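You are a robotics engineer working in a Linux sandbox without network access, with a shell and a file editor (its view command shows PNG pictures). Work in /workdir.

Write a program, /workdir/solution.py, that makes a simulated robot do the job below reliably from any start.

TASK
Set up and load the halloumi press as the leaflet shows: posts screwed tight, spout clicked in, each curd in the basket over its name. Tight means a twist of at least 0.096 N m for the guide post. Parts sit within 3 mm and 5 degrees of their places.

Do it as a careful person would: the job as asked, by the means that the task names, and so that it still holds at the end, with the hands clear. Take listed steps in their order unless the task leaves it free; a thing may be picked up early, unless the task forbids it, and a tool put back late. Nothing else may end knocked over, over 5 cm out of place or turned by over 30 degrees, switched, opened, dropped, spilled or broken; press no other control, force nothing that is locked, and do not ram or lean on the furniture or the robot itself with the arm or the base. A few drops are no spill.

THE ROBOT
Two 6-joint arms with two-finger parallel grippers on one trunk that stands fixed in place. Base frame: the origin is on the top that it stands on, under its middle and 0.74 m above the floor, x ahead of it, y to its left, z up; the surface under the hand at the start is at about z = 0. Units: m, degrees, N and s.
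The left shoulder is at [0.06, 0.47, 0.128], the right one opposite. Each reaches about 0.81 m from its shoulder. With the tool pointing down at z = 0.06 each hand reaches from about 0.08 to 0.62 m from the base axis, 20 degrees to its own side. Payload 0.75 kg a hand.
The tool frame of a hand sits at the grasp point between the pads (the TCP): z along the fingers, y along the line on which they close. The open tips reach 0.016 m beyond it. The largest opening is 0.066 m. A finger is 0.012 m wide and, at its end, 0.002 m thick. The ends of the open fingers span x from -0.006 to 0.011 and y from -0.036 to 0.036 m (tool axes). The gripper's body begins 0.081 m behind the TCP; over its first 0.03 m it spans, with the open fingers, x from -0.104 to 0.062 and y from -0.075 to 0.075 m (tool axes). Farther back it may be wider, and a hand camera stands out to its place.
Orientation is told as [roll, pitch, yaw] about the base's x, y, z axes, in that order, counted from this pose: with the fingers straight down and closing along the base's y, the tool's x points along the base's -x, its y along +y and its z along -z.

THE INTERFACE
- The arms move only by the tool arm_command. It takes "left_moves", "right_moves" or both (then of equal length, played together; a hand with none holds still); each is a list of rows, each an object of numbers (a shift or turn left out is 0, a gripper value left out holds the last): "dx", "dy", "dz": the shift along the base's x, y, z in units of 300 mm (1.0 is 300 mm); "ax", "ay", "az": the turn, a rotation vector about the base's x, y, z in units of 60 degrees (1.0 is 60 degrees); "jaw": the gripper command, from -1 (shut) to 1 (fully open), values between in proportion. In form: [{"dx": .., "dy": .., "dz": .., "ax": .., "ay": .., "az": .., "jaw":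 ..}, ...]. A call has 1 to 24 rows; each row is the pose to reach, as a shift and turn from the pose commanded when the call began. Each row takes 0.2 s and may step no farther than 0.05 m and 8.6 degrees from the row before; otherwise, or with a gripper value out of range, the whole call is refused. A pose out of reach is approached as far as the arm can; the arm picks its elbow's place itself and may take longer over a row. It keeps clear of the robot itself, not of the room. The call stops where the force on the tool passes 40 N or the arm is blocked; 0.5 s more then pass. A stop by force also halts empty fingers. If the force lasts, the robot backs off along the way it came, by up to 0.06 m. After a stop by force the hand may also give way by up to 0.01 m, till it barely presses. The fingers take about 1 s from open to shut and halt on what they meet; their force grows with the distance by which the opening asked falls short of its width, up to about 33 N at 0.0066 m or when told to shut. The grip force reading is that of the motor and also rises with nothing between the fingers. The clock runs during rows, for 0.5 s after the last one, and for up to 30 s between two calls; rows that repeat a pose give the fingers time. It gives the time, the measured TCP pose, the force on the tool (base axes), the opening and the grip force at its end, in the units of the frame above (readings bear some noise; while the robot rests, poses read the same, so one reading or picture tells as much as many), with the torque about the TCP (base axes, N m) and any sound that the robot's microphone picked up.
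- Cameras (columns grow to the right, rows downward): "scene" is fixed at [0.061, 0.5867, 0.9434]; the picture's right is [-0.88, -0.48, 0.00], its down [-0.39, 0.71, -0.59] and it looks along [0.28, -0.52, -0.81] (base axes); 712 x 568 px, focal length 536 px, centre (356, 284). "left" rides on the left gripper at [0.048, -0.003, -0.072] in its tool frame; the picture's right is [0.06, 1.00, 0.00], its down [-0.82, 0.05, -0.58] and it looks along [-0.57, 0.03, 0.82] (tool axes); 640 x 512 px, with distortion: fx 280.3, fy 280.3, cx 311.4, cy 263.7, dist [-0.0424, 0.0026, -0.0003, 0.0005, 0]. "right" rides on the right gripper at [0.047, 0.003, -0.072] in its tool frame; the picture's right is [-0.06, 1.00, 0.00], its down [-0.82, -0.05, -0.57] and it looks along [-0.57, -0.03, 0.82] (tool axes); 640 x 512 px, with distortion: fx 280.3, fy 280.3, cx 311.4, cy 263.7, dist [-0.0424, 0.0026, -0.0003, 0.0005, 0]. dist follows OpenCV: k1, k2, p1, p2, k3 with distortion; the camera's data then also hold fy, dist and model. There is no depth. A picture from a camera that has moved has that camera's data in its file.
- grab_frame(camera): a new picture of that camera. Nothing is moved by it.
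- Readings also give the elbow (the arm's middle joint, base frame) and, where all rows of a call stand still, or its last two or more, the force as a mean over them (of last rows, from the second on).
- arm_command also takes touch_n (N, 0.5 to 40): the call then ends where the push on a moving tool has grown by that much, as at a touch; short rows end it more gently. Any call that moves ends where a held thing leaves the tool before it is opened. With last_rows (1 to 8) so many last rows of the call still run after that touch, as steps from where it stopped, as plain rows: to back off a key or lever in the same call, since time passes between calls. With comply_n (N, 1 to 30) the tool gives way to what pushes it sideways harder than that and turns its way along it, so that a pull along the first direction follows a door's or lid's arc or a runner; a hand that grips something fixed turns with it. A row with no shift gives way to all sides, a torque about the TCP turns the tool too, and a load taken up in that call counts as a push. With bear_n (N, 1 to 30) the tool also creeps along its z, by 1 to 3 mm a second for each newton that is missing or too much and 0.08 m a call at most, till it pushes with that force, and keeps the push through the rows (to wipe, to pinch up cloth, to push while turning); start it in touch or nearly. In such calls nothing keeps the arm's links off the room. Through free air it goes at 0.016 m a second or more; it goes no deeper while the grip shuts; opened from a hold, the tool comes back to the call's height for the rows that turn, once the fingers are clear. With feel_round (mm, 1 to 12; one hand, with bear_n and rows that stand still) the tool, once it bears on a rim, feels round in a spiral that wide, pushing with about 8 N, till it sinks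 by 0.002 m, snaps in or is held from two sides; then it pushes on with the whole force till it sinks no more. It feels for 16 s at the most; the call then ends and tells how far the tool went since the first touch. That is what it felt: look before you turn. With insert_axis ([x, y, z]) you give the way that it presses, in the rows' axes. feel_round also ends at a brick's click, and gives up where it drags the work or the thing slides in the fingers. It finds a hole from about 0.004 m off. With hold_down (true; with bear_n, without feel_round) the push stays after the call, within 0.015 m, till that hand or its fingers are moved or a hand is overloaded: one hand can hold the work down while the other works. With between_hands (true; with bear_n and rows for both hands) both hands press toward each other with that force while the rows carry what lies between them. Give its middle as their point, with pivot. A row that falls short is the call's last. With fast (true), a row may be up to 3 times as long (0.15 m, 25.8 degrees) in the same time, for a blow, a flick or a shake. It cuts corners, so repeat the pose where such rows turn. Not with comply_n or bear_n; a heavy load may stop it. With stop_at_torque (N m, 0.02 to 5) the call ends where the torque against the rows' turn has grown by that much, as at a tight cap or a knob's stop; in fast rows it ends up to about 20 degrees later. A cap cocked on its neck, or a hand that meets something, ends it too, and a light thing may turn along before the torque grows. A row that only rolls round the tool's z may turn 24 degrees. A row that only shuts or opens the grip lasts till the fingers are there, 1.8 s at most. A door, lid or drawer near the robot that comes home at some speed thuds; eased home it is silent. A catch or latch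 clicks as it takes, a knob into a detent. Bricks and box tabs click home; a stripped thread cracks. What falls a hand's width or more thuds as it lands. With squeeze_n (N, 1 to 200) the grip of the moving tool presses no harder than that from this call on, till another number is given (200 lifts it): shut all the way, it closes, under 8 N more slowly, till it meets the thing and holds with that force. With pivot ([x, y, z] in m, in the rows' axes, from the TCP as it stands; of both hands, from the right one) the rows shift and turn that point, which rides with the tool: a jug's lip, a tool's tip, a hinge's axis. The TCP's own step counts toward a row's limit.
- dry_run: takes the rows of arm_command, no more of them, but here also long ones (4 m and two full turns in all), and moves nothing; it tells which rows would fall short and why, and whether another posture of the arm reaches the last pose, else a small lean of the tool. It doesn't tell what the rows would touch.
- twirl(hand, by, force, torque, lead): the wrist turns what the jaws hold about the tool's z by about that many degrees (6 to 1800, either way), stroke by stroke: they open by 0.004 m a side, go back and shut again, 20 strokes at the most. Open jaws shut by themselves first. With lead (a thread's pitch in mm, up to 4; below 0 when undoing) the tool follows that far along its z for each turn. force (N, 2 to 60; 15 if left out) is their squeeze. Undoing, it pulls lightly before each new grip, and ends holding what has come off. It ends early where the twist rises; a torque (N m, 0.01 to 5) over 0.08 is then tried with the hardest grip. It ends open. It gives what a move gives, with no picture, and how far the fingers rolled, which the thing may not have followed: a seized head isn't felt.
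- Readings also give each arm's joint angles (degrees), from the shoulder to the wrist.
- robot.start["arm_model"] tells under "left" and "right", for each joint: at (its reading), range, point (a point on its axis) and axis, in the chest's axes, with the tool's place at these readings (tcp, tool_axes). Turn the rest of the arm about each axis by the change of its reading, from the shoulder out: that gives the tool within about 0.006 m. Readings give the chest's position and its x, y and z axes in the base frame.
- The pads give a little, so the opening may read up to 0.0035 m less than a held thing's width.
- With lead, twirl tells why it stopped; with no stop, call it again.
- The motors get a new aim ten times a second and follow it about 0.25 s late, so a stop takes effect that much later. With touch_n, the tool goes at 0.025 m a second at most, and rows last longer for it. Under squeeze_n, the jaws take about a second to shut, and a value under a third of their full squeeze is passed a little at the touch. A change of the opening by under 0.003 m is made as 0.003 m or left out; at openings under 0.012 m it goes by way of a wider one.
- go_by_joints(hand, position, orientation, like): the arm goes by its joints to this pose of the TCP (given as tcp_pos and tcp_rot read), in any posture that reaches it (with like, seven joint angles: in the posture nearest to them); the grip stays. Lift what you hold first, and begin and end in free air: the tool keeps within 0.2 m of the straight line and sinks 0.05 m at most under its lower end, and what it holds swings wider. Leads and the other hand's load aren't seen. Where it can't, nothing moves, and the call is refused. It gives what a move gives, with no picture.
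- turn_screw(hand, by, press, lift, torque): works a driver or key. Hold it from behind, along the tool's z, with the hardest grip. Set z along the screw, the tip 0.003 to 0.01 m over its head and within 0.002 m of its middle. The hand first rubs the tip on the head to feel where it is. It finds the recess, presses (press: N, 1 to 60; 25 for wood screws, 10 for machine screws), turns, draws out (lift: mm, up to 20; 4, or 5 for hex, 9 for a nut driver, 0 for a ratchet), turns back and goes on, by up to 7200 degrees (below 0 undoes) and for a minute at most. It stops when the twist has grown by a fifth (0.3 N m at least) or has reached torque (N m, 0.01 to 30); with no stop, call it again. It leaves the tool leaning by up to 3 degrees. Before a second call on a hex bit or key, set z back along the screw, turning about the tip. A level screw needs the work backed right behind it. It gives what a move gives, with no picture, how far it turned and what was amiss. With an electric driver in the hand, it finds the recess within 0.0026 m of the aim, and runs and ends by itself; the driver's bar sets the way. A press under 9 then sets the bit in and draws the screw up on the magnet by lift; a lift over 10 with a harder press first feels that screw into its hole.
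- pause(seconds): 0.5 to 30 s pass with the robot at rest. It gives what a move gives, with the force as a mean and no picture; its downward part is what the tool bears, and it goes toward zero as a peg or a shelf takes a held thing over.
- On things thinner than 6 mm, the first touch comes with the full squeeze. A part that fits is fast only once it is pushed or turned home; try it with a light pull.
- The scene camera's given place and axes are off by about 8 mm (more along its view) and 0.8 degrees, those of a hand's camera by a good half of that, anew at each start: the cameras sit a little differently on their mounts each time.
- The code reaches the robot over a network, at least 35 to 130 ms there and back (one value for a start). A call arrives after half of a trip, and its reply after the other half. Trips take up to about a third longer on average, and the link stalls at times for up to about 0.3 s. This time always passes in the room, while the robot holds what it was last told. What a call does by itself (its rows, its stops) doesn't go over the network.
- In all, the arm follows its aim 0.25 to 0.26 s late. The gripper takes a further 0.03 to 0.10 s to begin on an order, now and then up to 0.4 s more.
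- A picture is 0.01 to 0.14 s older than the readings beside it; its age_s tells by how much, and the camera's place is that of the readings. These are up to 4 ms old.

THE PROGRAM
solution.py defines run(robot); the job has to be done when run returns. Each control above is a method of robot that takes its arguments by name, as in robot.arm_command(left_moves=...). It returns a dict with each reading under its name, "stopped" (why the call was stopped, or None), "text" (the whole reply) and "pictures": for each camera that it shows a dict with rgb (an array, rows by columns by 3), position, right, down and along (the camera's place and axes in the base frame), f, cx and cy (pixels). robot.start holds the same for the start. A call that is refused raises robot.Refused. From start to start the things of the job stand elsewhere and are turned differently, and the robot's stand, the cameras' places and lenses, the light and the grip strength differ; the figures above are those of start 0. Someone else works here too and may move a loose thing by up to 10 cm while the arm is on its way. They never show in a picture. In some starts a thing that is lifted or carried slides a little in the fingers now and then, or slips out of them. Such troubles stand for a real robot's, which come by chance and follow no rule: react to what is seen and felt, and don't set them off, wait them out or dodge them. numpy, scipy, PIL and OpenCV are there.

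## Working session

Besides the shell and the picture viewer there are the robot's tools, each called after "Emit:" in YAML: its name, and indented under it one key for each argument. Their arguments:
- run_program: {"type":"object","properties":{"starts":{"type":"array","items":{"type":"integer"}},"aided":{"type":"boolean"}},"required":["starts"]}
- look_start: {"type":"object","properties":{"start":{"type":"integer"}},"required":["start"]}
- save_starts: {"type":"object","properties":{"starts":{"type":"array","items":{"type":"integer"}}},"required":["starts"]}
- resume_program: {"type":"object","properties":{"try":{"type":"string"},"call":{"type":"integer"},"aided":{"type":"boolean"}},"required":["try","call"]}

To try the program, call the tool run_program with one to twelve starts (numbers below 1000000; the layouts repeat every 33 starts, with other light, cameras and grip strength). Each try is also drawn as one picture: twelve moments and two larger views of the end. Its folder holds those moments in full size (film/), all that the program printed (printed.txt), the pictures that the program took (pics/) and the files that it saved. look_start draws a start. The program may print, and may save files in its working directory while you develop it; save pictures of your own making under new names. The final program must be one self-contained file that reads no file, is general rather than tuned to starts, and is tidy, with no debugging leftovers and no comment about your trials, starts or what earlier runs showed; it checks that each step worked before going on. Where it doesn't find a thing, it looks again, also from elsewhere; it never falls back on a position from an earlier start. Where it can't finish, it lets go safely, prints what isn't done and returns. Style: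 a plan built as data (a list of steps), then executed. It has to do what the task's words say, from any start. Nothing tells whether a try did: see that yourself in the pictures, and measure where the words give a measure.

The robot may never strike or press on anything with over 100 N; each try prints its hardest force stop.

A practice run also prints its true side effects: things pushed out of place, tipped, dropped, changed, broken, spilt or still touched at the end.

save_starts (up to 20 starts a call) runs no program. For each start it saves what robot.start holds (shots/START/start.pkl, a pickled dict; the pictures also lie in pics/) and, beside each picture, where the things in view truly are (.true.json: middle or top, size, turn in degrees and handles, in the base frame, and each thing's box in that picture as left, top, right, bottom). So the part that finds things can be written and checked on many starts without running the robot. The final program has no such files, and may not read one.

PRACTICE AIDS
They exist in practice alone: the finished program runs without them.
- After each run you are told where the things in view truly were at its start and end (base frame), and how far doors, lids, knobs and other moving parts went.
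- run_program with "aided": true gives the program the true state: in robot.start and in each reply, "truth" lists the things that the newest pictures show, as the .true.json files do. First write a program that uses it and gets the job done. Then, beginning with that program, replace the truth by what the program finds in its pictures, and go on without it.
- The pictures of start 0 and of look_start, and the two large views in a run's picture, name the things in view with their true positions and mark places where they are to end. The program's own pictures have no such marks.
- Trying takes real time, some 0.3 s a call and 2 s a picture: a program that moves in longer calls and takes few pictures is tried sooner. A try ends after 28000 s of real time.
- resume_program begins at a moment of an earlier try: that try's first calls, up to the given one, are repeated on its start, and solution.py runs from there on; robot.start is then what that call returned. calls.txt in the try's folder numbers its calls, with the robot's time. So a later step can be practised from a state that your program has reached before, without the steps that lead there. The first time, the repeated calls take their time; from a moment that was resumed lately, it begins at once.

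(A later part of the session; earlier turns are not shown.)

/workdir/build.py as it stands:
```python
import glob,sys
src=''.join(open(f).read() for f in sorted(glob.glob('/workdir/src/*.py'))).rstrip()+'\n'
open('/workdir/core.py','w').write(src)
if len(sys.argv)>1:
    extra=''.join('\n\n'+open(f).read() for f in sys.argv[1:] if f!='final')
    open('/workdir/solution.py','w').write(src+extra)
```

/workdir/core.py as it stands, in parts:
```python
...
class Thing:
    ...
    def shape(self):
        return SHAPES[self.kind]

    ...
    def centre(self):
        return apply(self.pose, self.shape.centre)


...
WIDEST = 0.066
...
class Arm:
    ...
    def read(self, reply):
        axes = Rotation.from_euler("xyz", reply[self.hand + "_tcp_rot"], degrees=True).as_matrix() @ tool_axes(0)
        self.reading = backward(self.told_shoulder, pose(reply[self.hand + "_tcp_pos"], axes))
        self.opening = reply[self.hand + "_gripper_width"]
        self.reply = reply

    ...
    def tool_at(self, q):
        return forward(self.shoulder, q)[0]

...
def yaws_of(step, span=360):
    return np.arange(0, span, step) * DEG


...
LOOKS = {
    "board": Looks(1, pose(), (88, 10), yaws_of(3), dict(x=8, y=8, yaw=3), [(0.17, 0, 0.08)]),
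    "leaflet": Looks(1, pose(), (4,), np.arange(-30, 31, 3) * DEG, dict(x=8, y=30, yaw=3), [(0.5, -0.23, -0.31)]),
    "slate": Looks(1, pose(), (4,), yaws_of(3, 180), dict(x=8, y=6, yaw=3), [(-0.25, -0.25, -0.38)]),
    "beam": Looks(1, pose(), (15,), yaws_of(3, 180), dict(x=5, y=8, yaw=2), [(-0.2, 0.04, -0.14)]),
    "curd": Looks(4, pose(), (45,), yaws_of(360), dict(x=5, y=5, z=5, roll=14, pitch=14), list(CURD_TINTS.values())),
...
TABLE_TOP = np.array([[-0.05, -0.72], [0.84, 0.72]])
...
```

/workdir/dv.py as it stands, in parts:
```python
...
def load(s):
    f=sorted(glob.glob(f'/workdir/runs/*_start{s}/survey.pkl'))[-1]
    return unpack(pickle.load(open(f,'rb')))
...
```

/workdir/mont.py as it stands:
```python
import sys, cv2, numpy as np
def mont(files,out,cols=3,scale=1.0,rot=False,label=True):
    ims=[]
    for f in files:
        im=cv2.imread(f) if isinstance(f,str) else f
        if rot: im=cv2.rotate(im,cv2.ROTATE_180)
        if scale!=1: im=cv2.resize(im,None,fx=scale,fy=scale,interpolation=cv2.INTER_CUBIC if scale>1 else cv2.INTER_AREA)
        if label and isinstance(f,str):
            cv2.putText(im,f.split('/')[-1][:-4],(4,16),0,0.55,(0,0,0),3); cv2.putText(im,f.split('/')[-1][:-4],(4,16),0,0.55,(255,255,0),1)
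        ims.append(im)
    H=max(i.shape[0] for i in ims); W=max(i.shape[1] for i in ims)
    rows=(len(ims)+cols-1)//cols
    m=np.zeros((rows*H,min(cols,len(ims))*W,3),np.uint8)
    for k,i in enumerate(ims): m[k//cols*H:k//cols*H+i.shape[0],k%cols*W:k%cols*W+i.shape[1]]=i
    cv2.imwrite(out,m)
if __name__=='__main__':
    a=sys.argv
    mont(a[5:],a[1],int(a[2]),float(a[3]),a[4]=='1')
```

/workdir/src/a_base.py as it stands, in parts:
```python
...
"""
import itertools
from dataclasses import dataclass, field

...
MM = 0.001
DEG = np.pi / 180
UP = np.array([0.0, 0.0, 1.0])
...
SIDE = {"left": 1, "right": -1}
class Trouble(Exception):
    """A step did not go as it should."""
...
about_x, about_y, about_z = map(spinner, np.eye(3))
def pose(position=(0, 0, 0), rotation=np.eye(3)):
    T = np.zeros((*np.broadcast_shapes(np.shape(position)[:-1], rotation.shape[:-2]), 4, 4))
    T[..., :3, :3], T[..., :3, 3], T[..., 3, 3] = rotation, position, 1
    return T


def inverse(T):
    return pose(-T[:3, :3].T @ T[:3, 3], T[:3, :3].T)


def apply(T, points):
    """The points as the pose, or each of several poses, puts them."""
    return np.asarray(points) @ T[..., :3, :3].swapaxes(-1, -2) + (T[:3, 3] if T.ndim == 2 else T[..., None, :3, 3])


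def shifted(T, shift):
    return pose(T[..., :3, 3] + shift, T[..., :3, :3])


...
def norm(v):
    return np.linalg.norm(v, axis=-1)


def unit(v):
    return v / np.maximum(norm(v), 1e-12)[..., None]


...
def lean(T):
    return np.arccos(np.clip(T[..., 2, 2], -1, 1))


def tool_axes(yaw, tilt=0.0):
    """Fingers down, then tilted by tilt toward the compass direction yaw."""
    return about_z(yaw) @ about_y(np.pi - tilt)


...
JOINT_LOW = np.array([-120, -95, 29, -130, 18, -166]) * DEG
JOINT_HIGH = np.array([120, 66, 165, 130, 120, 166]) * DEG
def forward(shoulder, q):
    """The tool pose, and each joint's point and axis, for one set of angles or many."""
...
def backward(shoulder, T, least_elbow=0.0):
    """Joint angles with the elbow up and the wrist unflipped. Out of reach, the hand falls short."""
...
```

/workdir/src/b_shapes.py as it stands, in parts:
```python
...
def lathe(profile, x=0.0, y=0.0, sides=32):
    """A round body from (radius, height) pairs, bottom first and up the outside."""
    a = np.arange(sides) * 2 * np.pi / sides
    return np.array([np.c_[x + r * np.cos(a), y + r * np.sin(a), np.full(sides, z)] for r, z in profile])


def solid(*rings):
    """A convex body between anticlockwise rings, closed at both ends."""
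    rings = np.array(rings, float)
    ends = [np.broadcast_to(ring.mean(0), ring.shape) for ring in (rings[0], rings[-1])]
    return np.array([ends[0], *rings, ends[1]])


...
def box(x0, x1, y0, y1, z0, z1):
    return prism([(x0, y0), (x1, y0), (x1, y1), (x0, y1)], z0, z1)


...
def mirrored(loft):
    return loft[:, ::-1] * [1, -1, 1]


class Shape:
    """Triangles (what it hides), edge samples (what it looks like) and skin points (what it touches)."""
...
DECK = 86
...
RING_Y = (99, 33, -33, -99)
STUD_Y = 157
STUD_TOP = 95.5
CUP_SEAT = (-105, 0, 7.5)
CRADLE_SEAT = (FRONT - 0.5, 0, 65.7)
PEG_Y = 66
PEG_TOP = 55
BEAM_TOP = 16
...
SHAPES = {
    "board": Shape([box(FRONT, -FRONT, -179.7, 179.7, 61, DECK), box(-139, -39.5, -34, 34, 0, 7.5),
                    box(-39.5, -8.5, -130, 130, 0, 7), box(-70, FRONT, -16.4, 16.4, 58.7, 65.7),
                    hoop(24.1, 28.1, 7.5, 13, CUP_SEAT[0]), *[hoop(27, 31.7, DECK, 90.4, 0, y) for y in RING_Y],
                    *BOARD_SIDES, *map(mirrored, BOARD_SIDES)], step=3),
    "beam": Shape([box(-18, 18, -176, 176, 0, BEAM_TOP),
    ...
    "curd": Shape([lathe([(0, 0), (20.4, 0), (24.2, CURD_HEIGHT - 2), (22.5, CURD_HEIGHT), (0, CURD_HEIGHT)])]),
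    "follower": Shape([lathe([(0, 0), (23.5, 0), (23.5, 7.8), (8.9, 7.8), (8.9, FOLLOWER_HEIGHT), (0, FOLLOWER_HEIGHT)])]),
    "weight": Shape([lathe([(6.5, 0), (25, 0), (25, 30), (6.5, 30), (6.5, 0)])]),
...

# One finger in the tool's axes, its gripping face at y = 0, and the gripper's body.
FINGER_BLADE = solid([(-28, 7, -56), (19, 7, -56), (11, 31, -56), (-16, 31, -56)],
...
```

```bash
cd /workdir && python3 - <<'E'
s=open('src/b_shapes.py').read()
old=s[s.index("# One finger in the tool's axes"):]
new='''# The robot's own bases and pole; one finger in the tool's axes, its gripping face at y = 0; the gripper's body.
FIXTURES = Shape([*[lathe([(105, 0), (105, 20), (70, 20), (70, 170), (0, 170)], 60, y) for y in (-470, 470)],
                  lathe([(58, 0), (58, 45), (40, 45), (40, 110), (30, 110), (30, 700), (0, 700)], -18)], step=5, grain=5)
FINGER_BLADE = solid([(-28, 7, -56), (19, 7, -56), (11, 31, -56), (-16, 31, -56)],
                     [(-16, 4, -25), (15, 4, -25), (10.5, 31, -25), (-6, 16, -25)],
                     [(-2, 0, 15.4), (7, 0, 17.9), (7, 2, 17.9), (-2, 2, 15.4)])
FINGER_ROOT = box(-30, 26, 7, 42, -81, -42)
FINGERS = {1: Shape([FINGER_BLADE, FINGER_ROOT], step=4, grain=5),
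           -1: Shape([mirrored(FINGER_BLADE), mirrored(FINGER_ROOT)], step=4, grain=5)}
GRIPPER_BODY = Shape([box(-104, 62, -75, 75, -112, -81), box(-60, 40, -45, 45, -220, -112),
                      box(30, 62, -22, 22, -95, -62)], step=10, grain=14)


'''
open('src/b_shapes.py','w').write(s.replace(old,new))
E
cat > src/g_planning.py <<'E'


# ------------------------------------------------------------------- planning

@dataclass
class Hold:
    """A point of a thing that the pads close on, so far from the fingertips, with the tool headed one of these ways."""
    point: tuple
    width: float
    depth: float
    yaws: tuple = (0,)
    cost: float = 0.0


@dataclass
class Handling:
    """Squeeze and weight in newtons; entry is how many millimetres the thing sinks into its place."""
    holds: list
    squeeze: float
    weight: float
    entry: float
    symmetry: int = 24


ANY_YAW = tuple(range(0, 360, 15))
HANDLING = {
    "post": Handling([Hold((0, 0, z), 18, 14, cost=abs(z - 75) / 50) for z in (55, 75, 100)], 200, 3.0, STUD_TOP - DECK),
    "cup": Handling([Hold((0, 0, 41), 52, 16)], 15, 0.6, 5.5),
    "spout": Handling([Hold((12, 0, 13), 23.6, 5, (0, 180))], 200, 0.2, 5, 1),
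    "basket": Handling([Hold((0, 0, 32), 58, 16)], 12, 0.2, 4.5),
    "curd": Handling([Hold((0, 0, 42), 48, 7)], 4, 0.7, 33),
    "follower": Handling([Hold((0, 0, 23), 18, 9)], 20, 0.15, 0),
    "beam": Handling([*[Hold((0, y, 12), 36, 7, (90, 270), abs(y) / 30) for y in (-40, -20, 0, 20, 40)],
                      *[Hold((0, y, 38), 12, 14, ANY_YAW, 3) for y in (-PEG_Y, PEG_Y)]], 200, 1.2, 48, 2),
    "weight": Handling([Hold((0, 0, 22), 50, 14)], 200, 4.0, PEG_TOP - BEAM_TOP),
}
FINGERTIP = np.array([2.5, 0, 16.5]) * MM
LIFT, HOVER, STANDOFF = 25 * MM, 14 * MM, 58 * MM
EASY_LOW = np.array([-100, -70, 62, -70, 40, -135]) * DEG
EASY_HIGH = np.array([100, 55, 150, 70, 105, 135]) * DEG
MARGINS = (2, 5, 10, 18, 30)
FINGER_CROWDING = np.array([np.inf, 2, 0.8, 0.3, 0.1, 0])
BODY_CROWDING = np.array([np.inf, np.inf, 4, 1.2, 0.3, 0])
FOREARM = np.array([(0, 0, -45), (35, 0, -25), (-35, 0, -25), (0, 35, -25), (0, -35, -25)]) * MM
NO_CARGO = np.zeros((0, 3))
PARKED = (-15, 0.25, 0.3, 0, 0, 0)
COST_OF_A_LEG = 4


def stance(arm, inward, radius, height, tilt, sway, roll):
    """Joint angles of a pose that is given round the arm's own base, alike for both arms."""
    side = SIDE[arm.hand]
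    outward = about_z(-side * inward * DEG)
    axes = outward @ about_x(side * sway * DEG) @ tool_axes(0, tilt * DEG) @ about_z(side * roll * DEG)
    return backward(arm.shoulder, pose(arm.shoulder * [1, 1, 0] + outward @ [radius, 0, height], axes))


def strain(q):
    """0 for an easy posture, more toward the joints' limits, and endless beyond them."""
    share = np.maximum((EASY_LOW - q) / (EASY_LOW - JOINT_LOW), (q - EASY_HIGH) / (JOINT_HIGH - EASY_HIGH)).clip(0)
    return np.where(share < 1, 3 * share ** 2, np.inf).sum(-1)


def standoff(T):
    return shifted(T, STANDOFF * unit(UP - T[..., :3, 2]))


def hand_points(opening):
    """The skin of the fingers and that of the rest of the gripper, in the tool's axes."""
    fingers = np.vstack([shape.skin + [0, side * opening / 2, 0] for side, shape in FINGERS.items()])
    blade = fingers[:, 2] > -40 * MM
    return fingers[blade], np.vstack([fingers[~blade][::3], GRIPPER_BODY.skin])


class Relief:
    """Height maps of all that stands on the table, each widened by one of the margins."""
    CORNER, SIZE = np.array([-0.15, -1.0]), np.array([1050, 2000])

    def __init__(self, things):
        skin = np.vstack([FIXTURES.skin, *[apply(thing.pose, thing.shape.skin) for thing in things]])
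        heights = np.zeros(self.SIZE, np.int16)
        np.maximum.at(heights.reshape(-1), self.cells(skin), np.rint(skin[:, 2] / MM).astype(np.int16))
        heights[int((TABLE_TOP[1, 0] - self.CORNER[0]) / MM):] = 2000
        self.layers = []
        for margin, step in zip(MARGINS, np.diff([0, *MARGINS])):
            heights = cv2.dilate(heights, cv2.getStructuringElement(cv2.MORPH_ELLIPSE, (2 * step + 1,) * 2))
            self.layers.append(heights.reshape(-1) + margin // 2)

    def cells(self, points):
        x, y = [((points[..., i] - self.CORNER[i]) / MM).astype(int).clip(0, self.SIZE[i] - 1) for i in (0, 1)]
        return x * self.SIZE[1] + y

    def room(self, points):
        """How many of the margins each set of points keeps."""
        cells, heights = self.cells(points), points[..., 2] / MM
        row, column = np.nonzero(heights < self.layers[-1][cells])
        kept = sum(heights[row, column] >= layer[cells[row, column]] for layer in self.layers)
        room = np.full(len(points), len(MARGINS))
        np.minimum.at(room, row, kept)
        return room

    def crowding(self, arm, q, opening, cargo=NO_CARGO):
        """The cost of how near each posture brings the arm and its cargo to anything."""
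        T, joints, _ = forward(arm.shoulder, q)
        fingers, body = hand_points(opening)
        forearm = np.linspace(joints[:, 2], joints[:, 4], 12, axis=1)[:, :, None] + FOREARM
        body = np.concatenate([apply(T, body), forearm.reshape(len(q), -1, 3)], 1)
        return FINGER_CROWDING[self.room(apply(T, np.vstack([fingers, cargo])))] + BODY_CROWDING[self.room(body)]

    def add_crowding(self, costs, arm, q, opening):
        """Adds to the costs that are finite the crowding of their postures."""
        finite = np.flatnonzero(np.isfinite(costs))
        for batch in np.split(finite, range(100, len(finite), 100)) if len(finite) else ():
            costs[batch] += self.crowding(arm, q[batch], opening)


@dataclass
class Grasp:
    """The tool's pose in the thing's frame, and the point of the tool at which the pads touch."""
    tool: np.ndarray
    pinch: np.ndarray
    width: float
    cost: float = 0.0

    @property
    def opening(self):
        return min(self.width + 22 * MM, WIDEST)


@functools.cache
def grasps_of(kind):
    """For each of the kind's holds, the grasps in which only the pads touch it."""
    skin, groups = cKDTree(SHAPES[kind].skin), []
    for hold in HANDLING[kind].holds:
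        pinch, grasps = FINGERTIP - hold.depth * MM * UP, []
        for yaw, tilt in itertools.product(hold.yaws, range(-132, 133, 6) if kind == "post" else range(-32, 57, 8)):
            tool = pose(np.array(hold.point) * MM, tool_axes(yaw * DEG, tilt * DEG)) @ pose(-pinch)
            grasp = Grasp(tool, pinch, hold.width * MM, hold.cost)
            gaps = [skin.query(apply(tool, points), distance_upper_bound=0.01)[0].min()
                    for points in hand_points(grasp.opening)]
            if gaps[0] > 2 * MM and gaps[1] > 7 * MM:
                grasps.append(grasp)
        groups.append(grasps)
    return [grasps for grasps in groups if grasps]


def grasp_costs(arm, kind, T, relief, rise):
    """For each grasp of a thing at T: its cost, and the turn about the thing's own axis that it is best made with."""
    count, costs = HANDLING[kind].symmetry, []
    spins = pose(rotation=about_z(np.arange(count) * 2 * np.pi / count))
    for grasps in grasps_of(kind):
        tools = (T @ spins @ np.array([grasp.tool for grasp in grasps])[:, None]).reshape(-1, 4, 4)
        q = backward(arm.shoulder, np.stack([tools, shifted(tools, rise * UP), standoff(tools)]))
        cost = strain(q).max(0) + (lean(-tools) / (40 * DEG)) ** 2 + (tools[:, 2, 1] / 0.2) ** 2 + grasps[0].cost / 2
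        cost[np.ptp(q, axis=0).max(1) > 60 * DEG] = np.inf
        relief.add_crowding(cost, arm, q[0], grasps[0].opening)
        costs.append(cost.reshape(len(grasps), count))
    costs = np.vstack(costs)
    return costs.min(1), spins[costs.argmin(1)]


@dataclass
class Leg:
    """One carry: the arm takes the thing with this grasp and sets it down at the target."""
    arm: Arm
    grasp: Grasp
    target: np.ndarray
    final: bool
    cost: float


def free_spots(kind, relief, most=36):
    """Poses at which a thing may be set down on the way, with the most room round it."""
    rests = [pose(rotation=about_z(yaw)) @ LOOKS[kind].rest for yaw in yaws_of(45 if len(LOOKS[kind].yaws) > 1 else 360)]
    rests = [shifted(rest, -apply(rest, SHAPES[kind].centre) * [1, 1, 0]) for rest in rests] + [pose()] * (kind == "post")
    grid = np.stack(np.meshgrid(np.arange(0.06, 0.7, 0.015), np.arange(-0.5, 0.5, 0.015), [0.0]), -1).reshape(-1, 3)
    awkward = np.abs(grid[:, 1]) + 0.5 * np.abs(grid[:, 0] - 0.2)
    spots = []
    for rest in rests:
        outline = apply(rest, SHAPES[kind].skin[::1 + len(SHAPES[kind].skin) // 200]) * [1, 1, 0]
        cost = BODY_CROWDING[relief.room(grid[:, None] + outline + 15 * MM * UP)] + 4 * awkward
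        cost[relief.room(grid[:, None] + outline + 4 * MM * UP) < 2] = np.inf
        for _ in range(max(most // len(rests), 8)):
            if np.isfinite(cost.min()):
                spots.append(shifted(rest, grid[cost.argmin()]))
                cost[norm(grid - grid[cost.argmin()]) < 0.06] = np.inf
    return spots


def first_leg(arms, thing, goal, relief, spots=()):
    """The first carry of the cheapest way to the goal, straight or over some of the spots."""
    kind, poses = thing.kind, [goal, thing.pose, *spots]
    grasps = [(arm, grasp) for arm in arms for group in grasps_of(kind) for grasp in group]
    rises = [HANDLING[kind].entry * MM + HOVER] + [LIFT] * (len(poses) - 1)
    costs, spins = zip(*[map(np.concatenate, zip(*[grasp_costs(arm, kind, T, relief, rise) for arm in arms]))
                         for T, rise in zip(poses, rises)])
    legs = np.array([cost + np.array(costs) for cost in costs])
    total, towards = sparse.csgraph.dijkstra(legs.min(2) + COST_OF_A_LEG, indices=0, return_predecessors=True)
    if not np.isfinite(total[1]):
        return Leg(None, None, None, False, np.inf)
    stop = towards[1]
    best = legs[1, stop].argmin()
    arm, grasp = grasps[best]
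    return Leg(arm, replace(grasp, tool=spins[1][best] @ grasp.tool),
               poses[stop] @ spins[stop][best] @ inverse(spins[1][best]), stop == 0, total[1])


def route(arm, goal, relief, cargo=NO_CARGO):
    """Stretches of joint angles that lead from the arm's posture to the goal, clear of everything."""
    stops, parked = [arm.q, goal], stance(arm, *PARKED)
    for q in stops[:2]:
        raised = shifted(arm.tool_at(q), np.outer([0.04, 0.09, 0.15, 0.23], UP))
        stops += [*backward(arm.shoulder, raised, min(q[2], 45 * DEG)), np.r_[q[0], parked[1:5], q[5]]]
    stops = stops[:2] + [np.clip(q, JOINT_LOW, JOINT_HIGH) for q in stops[2:]]
    lengths = np.abs((np.array(stops)[:, None] - stops) * [1, 1, 1, 0.5, 0.5, 0.3]).max(2)
    costs, paths = lengths + 0.15, {}
    while True:
        total, towards = sparse.csgraph.dijkstra(costs, indices=1, return_predecessors=True)
        if not np.isfinite(total[0]):
            raise Trouble(f"the {arm.hand} arm has no clear way")
        chain = [0]
        while chain[-1] != 1:
            chain.append(towards[chain[-1]])
        links = list(zip(chain, chain[1:]))
        if all(link in paths for link in links):
            return [paths[link] for link in links]
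        for a, b in set(links) - set(paths):
            paths[a, b] = np.linspace(stops[a], stops[b], 4 + int(lengths[a, b] / (1.2 * DEG)))
            paths[b, a] = paths[a, b][::-1]
            costs[a, b] = costs[b, a] = costs[a, b] + relief.crowding(arm, paths[a, b][1:-1], arm.opening, cargo).sum()


def viewpoints(arms, points, relief, count, distance, facing=UP):
    """Arms and postures from which the points are seen, from that side and in several directions."""
    rng, middle, options = np.random.default_rng(0), points.mean(0), []
    for arm in arms:
        yaw, tilt, roll, down, aside, reach = rng.uniform([-180, 0, -180, 2, -25, 0.8], [180, 70, 180, 20, 25, 1.4], (4000, 6)).T
        axes = tool_axes(yaw * DEG, tilt * DEG) @ about_z(roll * DEG)
        sight = axes @ about_y(-down * DEG) @ about_x(aside * DEG) @ UP
        eyes = middle - sight * distance * reach[:, None]
        q = backward(arm.shoulder, pose(eyes - axes @ arm.mount[:3, 3], axes))
        cost = strain(q) + 2 * reach + 0.5 / (-sight @ facing).clip(1e-3) ** 2 + (aside / 30) ** 2
        best = cost.argsort()[:300]
        q, sight, eyes, cost = q[best], sight[best], eyes[best], cost[best]
        rays = points + (eyes[:, None] - points) * np.linspace(0.08, 1, 40)[:, None, None, None]
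        cost += 10 * (rays[..., 2] / MM < relief.layers[0][relief.cells(rays)]).any(0).mean(1)
        relief.add_crowding(cost, arm, q, WIDEST)
        options += zip(cost, [arm] * len(q), q, sight)
    chosen = []
    for _ in range(count):
        def cost_of(option):
            return option[0] + sum(4 * max(0, 1 - norm(option[3] - other[3]) / 0.6) for other in chosen)
        chosen.append(min(options, key=cost_of))
    return sorted([(arm, q) for cost, arm, q, _ in chosen if np.isfinite(cost)], key=lambda option: option[0].hand)
E
sed -i 's/^import itertools$/import functools\nimport itertools/; s/from dataclasses import dataclass, field/from dataclasses import dataclass, replace/' src/a_base.py
python3 build.py
cat > t_plan.py <<'E'
from dv import *
import sys
class FakeArm(Arm):
    def __init__(s,hand,like):
        s.__dict__.update(like.__dict__)
def goals(B):
    g=[]
    for y in (STUD_Y,-STUD_Y): g.append(('post',B@pose(np.array((0,y,DECK))*MM)))
    g.append(('cup',B@pose(np.array(CUP_SEAT)*MM)))
    g.append(('spout',B@pose(np.array(CRADLE_SEAT)*MM,about_z(np.pi))))
    for k,z in (('basket',DECK),('curd',DECK+3),('follower',DECK+47)):
        for y in RING_Y: g.append((k,B@pose(np.array((0,y,z))*MM)))
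    g.append(('beam',B@pose((0,0,.163))))
    for y in (PEG_Y,-PEG_Y): g.append(('weight',B@pose((0,y*MM,.179))))
    return g
for st in map(int,sys.argv[1:]):
    A,V=load(st); del V; arms=list(A.values())
    things=[Thing(k,T) for k,T in pickle.load(open(f'v/things{st}.pkl','rb'))]
    B=[t for t in things if t.kind=='board'][0]
    if st==14: B.pose=B.pose@pose(rotation=about_z(np.pi))
    t0=time.time(); out=[]
    for kind,goal in goals(B.pose):
        cands=[t for t in things if t.kind==kind and not t.placed]
        if kind=='curd': cands=cands[:1]
        rel={t:Relief([o for o in things if o is not t]) for t in cands}
        legs={t:first_leg(arms,t,goal,rel[t]) for t in cands}
        t=min(cands,key=lambda t:(legs[t].cost,abs(t.centre[1])))
        txt=kind[:4]+':'
        for n in range(4):
            leg=first_leg(arms,t,goal,rel[t])
            if leg.cost>3*COST_OF_A_LEG: leg=first_leg(arms,t,goal,rel[t],free_spots(kind,rel[t]))
            if leg.arm is None: txt+='FAIL'; t.pose=goal; break
            txt+='%s%d/%d(%.0f)'%(leg.arm.hand[0].upper(),lean(-t.pose@leg.grasp.tool)/DEG+.5,lean(-leg.target@leg.grasp.tool)/DEG+.5,leg.cost)
            if kind in('beam','post'): txt+='@%d'%(round((leg.grasp.tool@np.r_[leg.grasp.pinch,1])[1 if kind=='beam' else 2]*1e3))
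            t.pose=leg.target
            if leg.final: break
            txt+='>[%.2f %.2f]>'%tuple(t.centre[:2])
        t.placed=True; out.append(txt)
    print(st,'board',B.pose[:2,3],'%.0fs'%(time.time()-t0),' '.join(out),flush=True)
E
python3 t_plan.py 0 1
```

```text
0 board [ 0.43 -0.05] 21s post:R39/54(14)@55 post:FAIL cup:R0/0(4) spou:R16/16(8) bask:L40/40(8) bask:L24/24(7) bask:L32/32(7) bask:L0/0(10)>[0.10 0.13]>R24/24(6) curd:R38/32(8) curd:R20/24(6) curd:R15/16(5) curd:R18/24(6) foll:L16/16(6) foll:L32/32(6) foll:L40/40(7) foll:L48/48(11) beam:R16/16(8)@66 weig:R40/40(7) weig:R16/16(5)
1 board [0.48 0.06] 20s post:R41/54(17)@55>[0.27 0.06]>L6/6(4)@75 post:FAIL cup:L24/24(5) spou:L8/8(6) bask:L32/32(6) bask:L16/16(5) bask:L32/32(5) bask:L32/32(7) curd:R16/16(10)>[0.12 -0.06]>L24/24(6) curd:R61/56(10) curd:L40/40(8) curd:L39/40(8) foll:L16/16(5) foll:L24/24(5) foll:L32/32(5) foll:L40/40(7) beam:L24/24(8)@-66 weig:R40/40(12)>[0.12 -0.12]>L24/24(5) weig:R40/40(7)
```

```bash
cd /workdir && cat > /tmp/t.py <<'E'
import sys; sys.path.insert(0,'/workdir')
from dv import *
for st in (0,1):
    A,V=load(st); arms=list(A.values())
    things=[Thing(k,T) for k,T in pickle.load(open(f'v/things{st}.pkl','rb'))]
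    for t in things:
        if t.kind=='post':
            t0=time.time();r=Relief([o for o in things if o is not t]); t1=time.time()
            print(t.pose[:3,3],t.pose[:3,2],[np.sort(grasp_costs(a,'post',t.pose,r,LIFT)[0])[:5] for a in arms],t1-t0,time.time()-t1)
print([[round(np.degrees(lean(-g.tool))*np.sign(g.tool[0,2])) for g in G] for G in grasps_of('post')])
for k in HANDLING: print(k,[len(G) for G in grasps_of(k)])
print([len(p) for p in hand_points(.06)])
E
python3 /tmp/t.py
```

```text
[ 0.35 -0.45  0.02] [ 0.25 -0.97 -0.06] [array([inf, inf, inf, inf, inf]), array([7.17, 8.59,  inf,  inf,  inf])] 0.04637026786804199 0.1010890007019043
[ 0.64 -0.48  0.02] [-0.55 -0.83 -0.07] [array([inf, inf, inf, inf, inf]), array([inf, inf, inf, inf, inf])] 0.05325603485107422 0.06124520301818848
[ 0.37 -0.39  0.02] [ 0.14  0.99 -0.07] [array([inf, inf, inf, inf, inf]), array([inf, inf, inf, inf, inf])] 0.044031620025634766 0.05245709419250488
[ 0.6  -0.28  0.02] [-0.75 -0.66 -0.08] [array([inf, inf, inf, inf, inf]), array([6.25, 7.11,  inf,  inf,  inf])] 0.0440521240234375 0.05912518501281738
[[-132, -126, -120, -114, -108, -102, -96, -90, -84, -78, -72, -66, -60, -54, -48, -42, -36, -12, -6, 0, 6, 12, 18, 24, 30, 36, 42, 48, 54, 60, 66, 72, 78, 84, 90, 96, 102, 108, 114, 120, 126, 132], [-132, -126, -120, -114, -108, -102, -96, -90, -84, -78, -72, -66, -60, -54, -48, -42, -36, -30, -24, -18, -12, -6, 0, 6, 12, 18, 24, 30, 36, 42, 48, 54, 60, 66, 72, 78, 84, 90, 96, 102, 108, 114, 120, 126], [-126, -120, -114, -108, -102, -96, -90, -84, -78, -72, -66, -60, -54, -48, -42, -36, -30, -24, -18, -12, -6, 0, 6, 12, 18, 24, 30, 36, 42, 48, 54, 60, 66, 72, 78, 84, 90, 96, 102, 108, 114, 120]]
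post [42, 44, 42]
cup [12]
spout [24]
basket [12]
curd [12]
follower [12]
beam [16, 17, 18, 17, 16, 278, 278]
weight [12]
[387, 1095]
```

```bash
cd /workdir && sed -i 's/Hold((0, 0, z), 18, 14, cost=abs(z - 75) \/ 50) for z in (55, 75, 100)/Hold((0, 0, z), 18, depth, cost=abs(z - 75) \/ 50) for z, depth in ((55, 7), (75, 6), (100, 12))/' src/g_planning.py && python3 build.py && python3 /tmp/t.py | head -4; (python3 t_plan.py 0 1 2 3 5 7 9 > v/o1.txt &  python3 t_plan.py 11 14 17 20 24 28 32 > v/o2.txt; wait); cat v/o1.txt v/o2.txt
```

```text
[ 0.35 -0.45  0.02] [ 0.25 -0.97 -0.06] [array([inf, inf, inf, inf, inf]), array([0.3 , 0.31, 0.5 , 0.51, 0.55])] 0.04933023452758789 0.10512280464172363
[ 0.64 -0.48  0.02] [-0.55 -0.83 -0.07] [array([inf, inf, inf, inf, inf]), array([0.66, 0.8 , 0.84, 0.85, 0.86])] 0.056909799575805664 0.06838321685791016
[ 0.37 -0.39  0.02] [ 0.14  0.99 -0.07] [array([inf, inf, inf, inf, inf]), array([0.62, 0.66, 0.75, 0.8 , 0.8 ])] 0.049805402755737305 0.057155609130859375
[ 0.6  -0.28  0.02] [-0.75 -0.66 -0.08] [array([inf, inf, inf, inf, inf]), array([0.42, 0.51, 0.71, 0.8 , 0.81])] 0.04711580276489258 0.060770511627197266
0 board [ 0.43 -0.05] 4s post:R39/54(8)@75 post:R46/48(8)@75 cup:R0/0(4) spou:R16/16(8) bask:L40/40(8) bask:L24/24(7) bask:L32/32(7) bask:L0/0(10)>[0.10 0.13]>R24/24(6) curd:R38/32(8) curd:R20/24(6) curd:R15/16(5) curd:R18/24(6) foll:L16/16(6) foll:L32/32(6) foll:L40/40(7) foll:L48/48(11) beam:R16/16(8)@66 weig:R40/40(7) weig:R16/16(5)
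1 board [0.48 0.06] 11s post:R23/72(12)@75>[0.27 0.06]>L6/6(4)@75 post:R34/60(8)@75 cup:L24/24(5) spou:L8/8(6) bask:L32/32(6) bask:L16/16(5) bask:L32/32(5) bask:L32/32(7) curd:R16/16(10)>[0.12 -0.06]>L24/24(6) curd:R61/56(10) curd:L40/40(8) curd:L39/40(8) foll:L16/16(5) foll:L24/24(5) foll:L32/32(5) foll:L40/40(7) beam:L24/24(8)@-66 weig:R40/40(12)>[0.12 -0.12]>L24/24(5) weig:R40/40(7)
2 board [0.45 0.01] 3s post:R27/66(9)@75 post:R21/72(9)@75 cup:L16/16(4) spou:L8/8(7) bask:L24/24(6) bask:L16/16(5) bask:L32/32(5) bask:L56/56(21)>[0.46 0.27]>L40/40(9) curd:R48/48(10) curd:R40/40(8) curd:R30/32(7) curd:R19/32(6) foll:L16/16(5) foll:L24/24(5) foll:L32/32(6) foll:L40/40(8) beam:L24/24(8)@66 weig:R48/48(9) weig:R32/32(6)
3 board [ 0.47 -0.1 ] 11s post:R34/60(9)@55 post:R21/20(15)@55>[0.24 -0.00]>R16/78(8)@75 cup:R0/0(4) spou:R16/16(5) bask:R48/48(10) bask:R48/48(10) bask:L40/40(12)>[0.22 0.06]>R8/8(4) bask:L16/16(10)>[0.28 0.06]>R24/24(5) curd:R32/32(7) curd:R19/24(6) curd:R14/16(6) curd:R18/24(6) foll:L48/48(9) foll:L40/40(8) foll:L16/16(9)>[0.28 0.06]>R16/16(5) foll:L0/0(9)>[0.28 -0.00]>R8/8(5) beam:R16/16(7)@20 weig:R32/32(7) weig:R16/16(5)
5 board [0.44 0.  ] 3s post:R17/78(9)@75 post:R16/78(9)@55 cup:R16/16(4) spou:R8/8(14)>[0.24 -0.00]>L16/16(6) bask:L24/24(6) bask:L16/16(6) bask:L32/32(6) bask:L40/40(9) curd:R48/48(10) curd:R31/32(7) curd:R22/24(7) curd:R23/24(6) foll:L16/16(5) foll:L24/24(5) foll:L32/32(6) foll:R16/16(5) beam:L24/24(8)@66 weig:R48/48(9) weig:R24/24(6)
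7 board [0.44 0.06] 10s post:R16/78(13)@75 post:R21/72(9)@55 cup:R16/16(5) spou:FAIL bask:L24/24(5) bask:L8/8(4) bask:L24/24(5) bask:L32/32(6) curd:R56/56(11) curd:R56/56(9) curd:L23/24(6) curd:R32/32(9) foll:L0/0(5) foll:L16/16(5) foll:L24/24(5) foll:L32/32(7) beam:L16/16(7)@40 weig:L40/40(7) weig:R32/32(7)
9 board [ 0.51 -0.06] 4s post:R28/66(8)@75 post:R4/90(10)@55 cup:R8/8(4) spou:R16/16(6) bask:R40/40(7) bask:L0/0(10)>[0.10 0.16]>R32/32(6) bask:L16/16(11)>[0.15 0.12]>R24/24(6) bask:L0/0(12)>[0.15 0.12]>R24/24(8) curd:R48/48(9) curd:R31/32(8) curd:R32/32(7) curd:R22/24(6) foll:R48/48(8) foll:L40/40(8) foll:L48/48(11) foll:L0/0(10)>[0.10 0.16]>R32/32(6) beam:R32/32(8)@66 weig:R48/48(8) weig:R32/32(6)
11 board [0.47 0.15] 12s post:FAIL post:R40/54(8)@55 cup:L0/0(4) spou:L8/8(5) bask:L24/24(5) bask:L0/0(4) bask:L16/16(4) bask:L24/24(5) curd:R1/0(10)>[0.12 -0.12]>L24/24(6) curd:R1/0(9)>[0.14 -0.06]>L16/16(5) curd:R56/56(10) curd:L39/40(8) foll:L8/8(4) foll:L8/8(4) foll:L16/16(5) foll:L24/24(6) beam:L16/16(5)@0 weig:L48/48(8) weig:R48/48(11)
14 board [ 0.47 -0.05] 4s post:R22/72(9)@55 post:R10/84(11)@55 cup:R0/0(4) spou:L40/40(9) bask:R40/40(6) bask:L24/24(9) bask:L40/40(9) bask:L32/32(13)>[0.20 0.12]>R24/24(7) curd:R44/40(9) curd:R36/32(8) curd:R24/24(7) curd:R24/24(6) foll:R40/40(7) foll:L40/40(7) foll:L40/40(8) foll:L16/16(10)>[0.27 -0.06]>R16/16(5) beam:R24/24(8)@-66 weig:R48/48(7) weig:R24/24(5)
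17 board [0.5  0.04] 11s post:FAIL post:R27/66(8)@75 cup:L8/8(4) spou:L16/16(6) bask:L24/24(6) bask:L24/24(7) bask:L32/32(6) bask:L40/40(9) curd:R22/16(11)>[0.18 -0.05]>L24/24(6) curd:R56/56(10) curd:L40/40(8) curd:L39/40(9) foll:L32/32(6) foll:L32/32(6) foll:L32/32(6) foll:L40/40(8) beam:L32/32(8)@66 weig:R0/0(10)>[0.14 -0.12]>L32/32(6) weig:R40/40(7)
20 board [ 0.46 -0.05] 4s post:R15/78(9)@75 post:R16/78(10)@75 cup:R24/24(5) spou:L32/32(9) bask:R40/40(7) bask:L24/24(8) bask:L40/40(9) bask:L0/0(10)>[0.12 0.07]>R24/24(6) curd:R60/56(9) curd:R30/32(7) curd:R16/16(7) curd:R23/24(6) foll:R40/40(6) foll:R40/40(7) foll:L40/40(8) foll:L16/16(9)>[0.12 0.06]>R16/16(5) beam:R24/24(8)@66 weig:R48/48(7) weig:R32/32(5)
24 board [0.48 0.02] 3s post:R15/78(11)@75 post:R3/96(11)@55 cup:L16/16(4) spou:R24/24(8) bask:L40/40(7) bask:L24/24(6) bask:L32/32(6) bask:L40/40(11) curd:R37/56(10) curd:R40/40(9) curd:R32/32(8) curd:R31/32(8) foll:L16/16(5) foll:L32/32(6) foll:L40/40(6) foll:L48/48(9) beam:L32/32(8)@66 weig:R56/56(11) weig:R32/32(7)
28 board [0.49 0.07] 18s post:R14/14(13)@75>[0.14 -0.15]>L34/60(8)@75 post:R3/96(12)@55 cup:R32/32(6) spou:L0/0(6) bask:L32/32(6) bask:L16/16(5) bask:L24/24(5) bask:L32/32(7) curd:R1/0(10)>[0.09 -0.11]>L24/24(6) curd:L15/16(6) curd:R38/40(9) curd:R1/0(12)>[0.09 -0.14]>L40/40(8) foll:L16/16(5) foll:L24/24(5) foll:L32/32(5) foll:L32/32(9) beam:L32/32(8)@-20 weig:R0/0(10)>[0.12 -0.12]>L24/24(5) weig:R40/40(8)
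32 board [ 0.34 -0.05] 3s post:R15/78(9)@55 post:R9/84(11)@75 cup:R8/8(6) spou:L0/0(11)>[0.14 -0.00]>R8/8(7) bask:R24/24(5) bask:L32/32(5) bask:L16/16(5) bask:L24/24(9) curd:R24/24(6) curd:R16/16(5) curd:R15/16(5) curd:R32/32(6) foll:L48/48(7) foll:L32/32(6) foll:L16/16(5) foll:L16/16(5) beam:R8/8(7)@-66 weig:R8/8(5) weig:R32/32(6)
```

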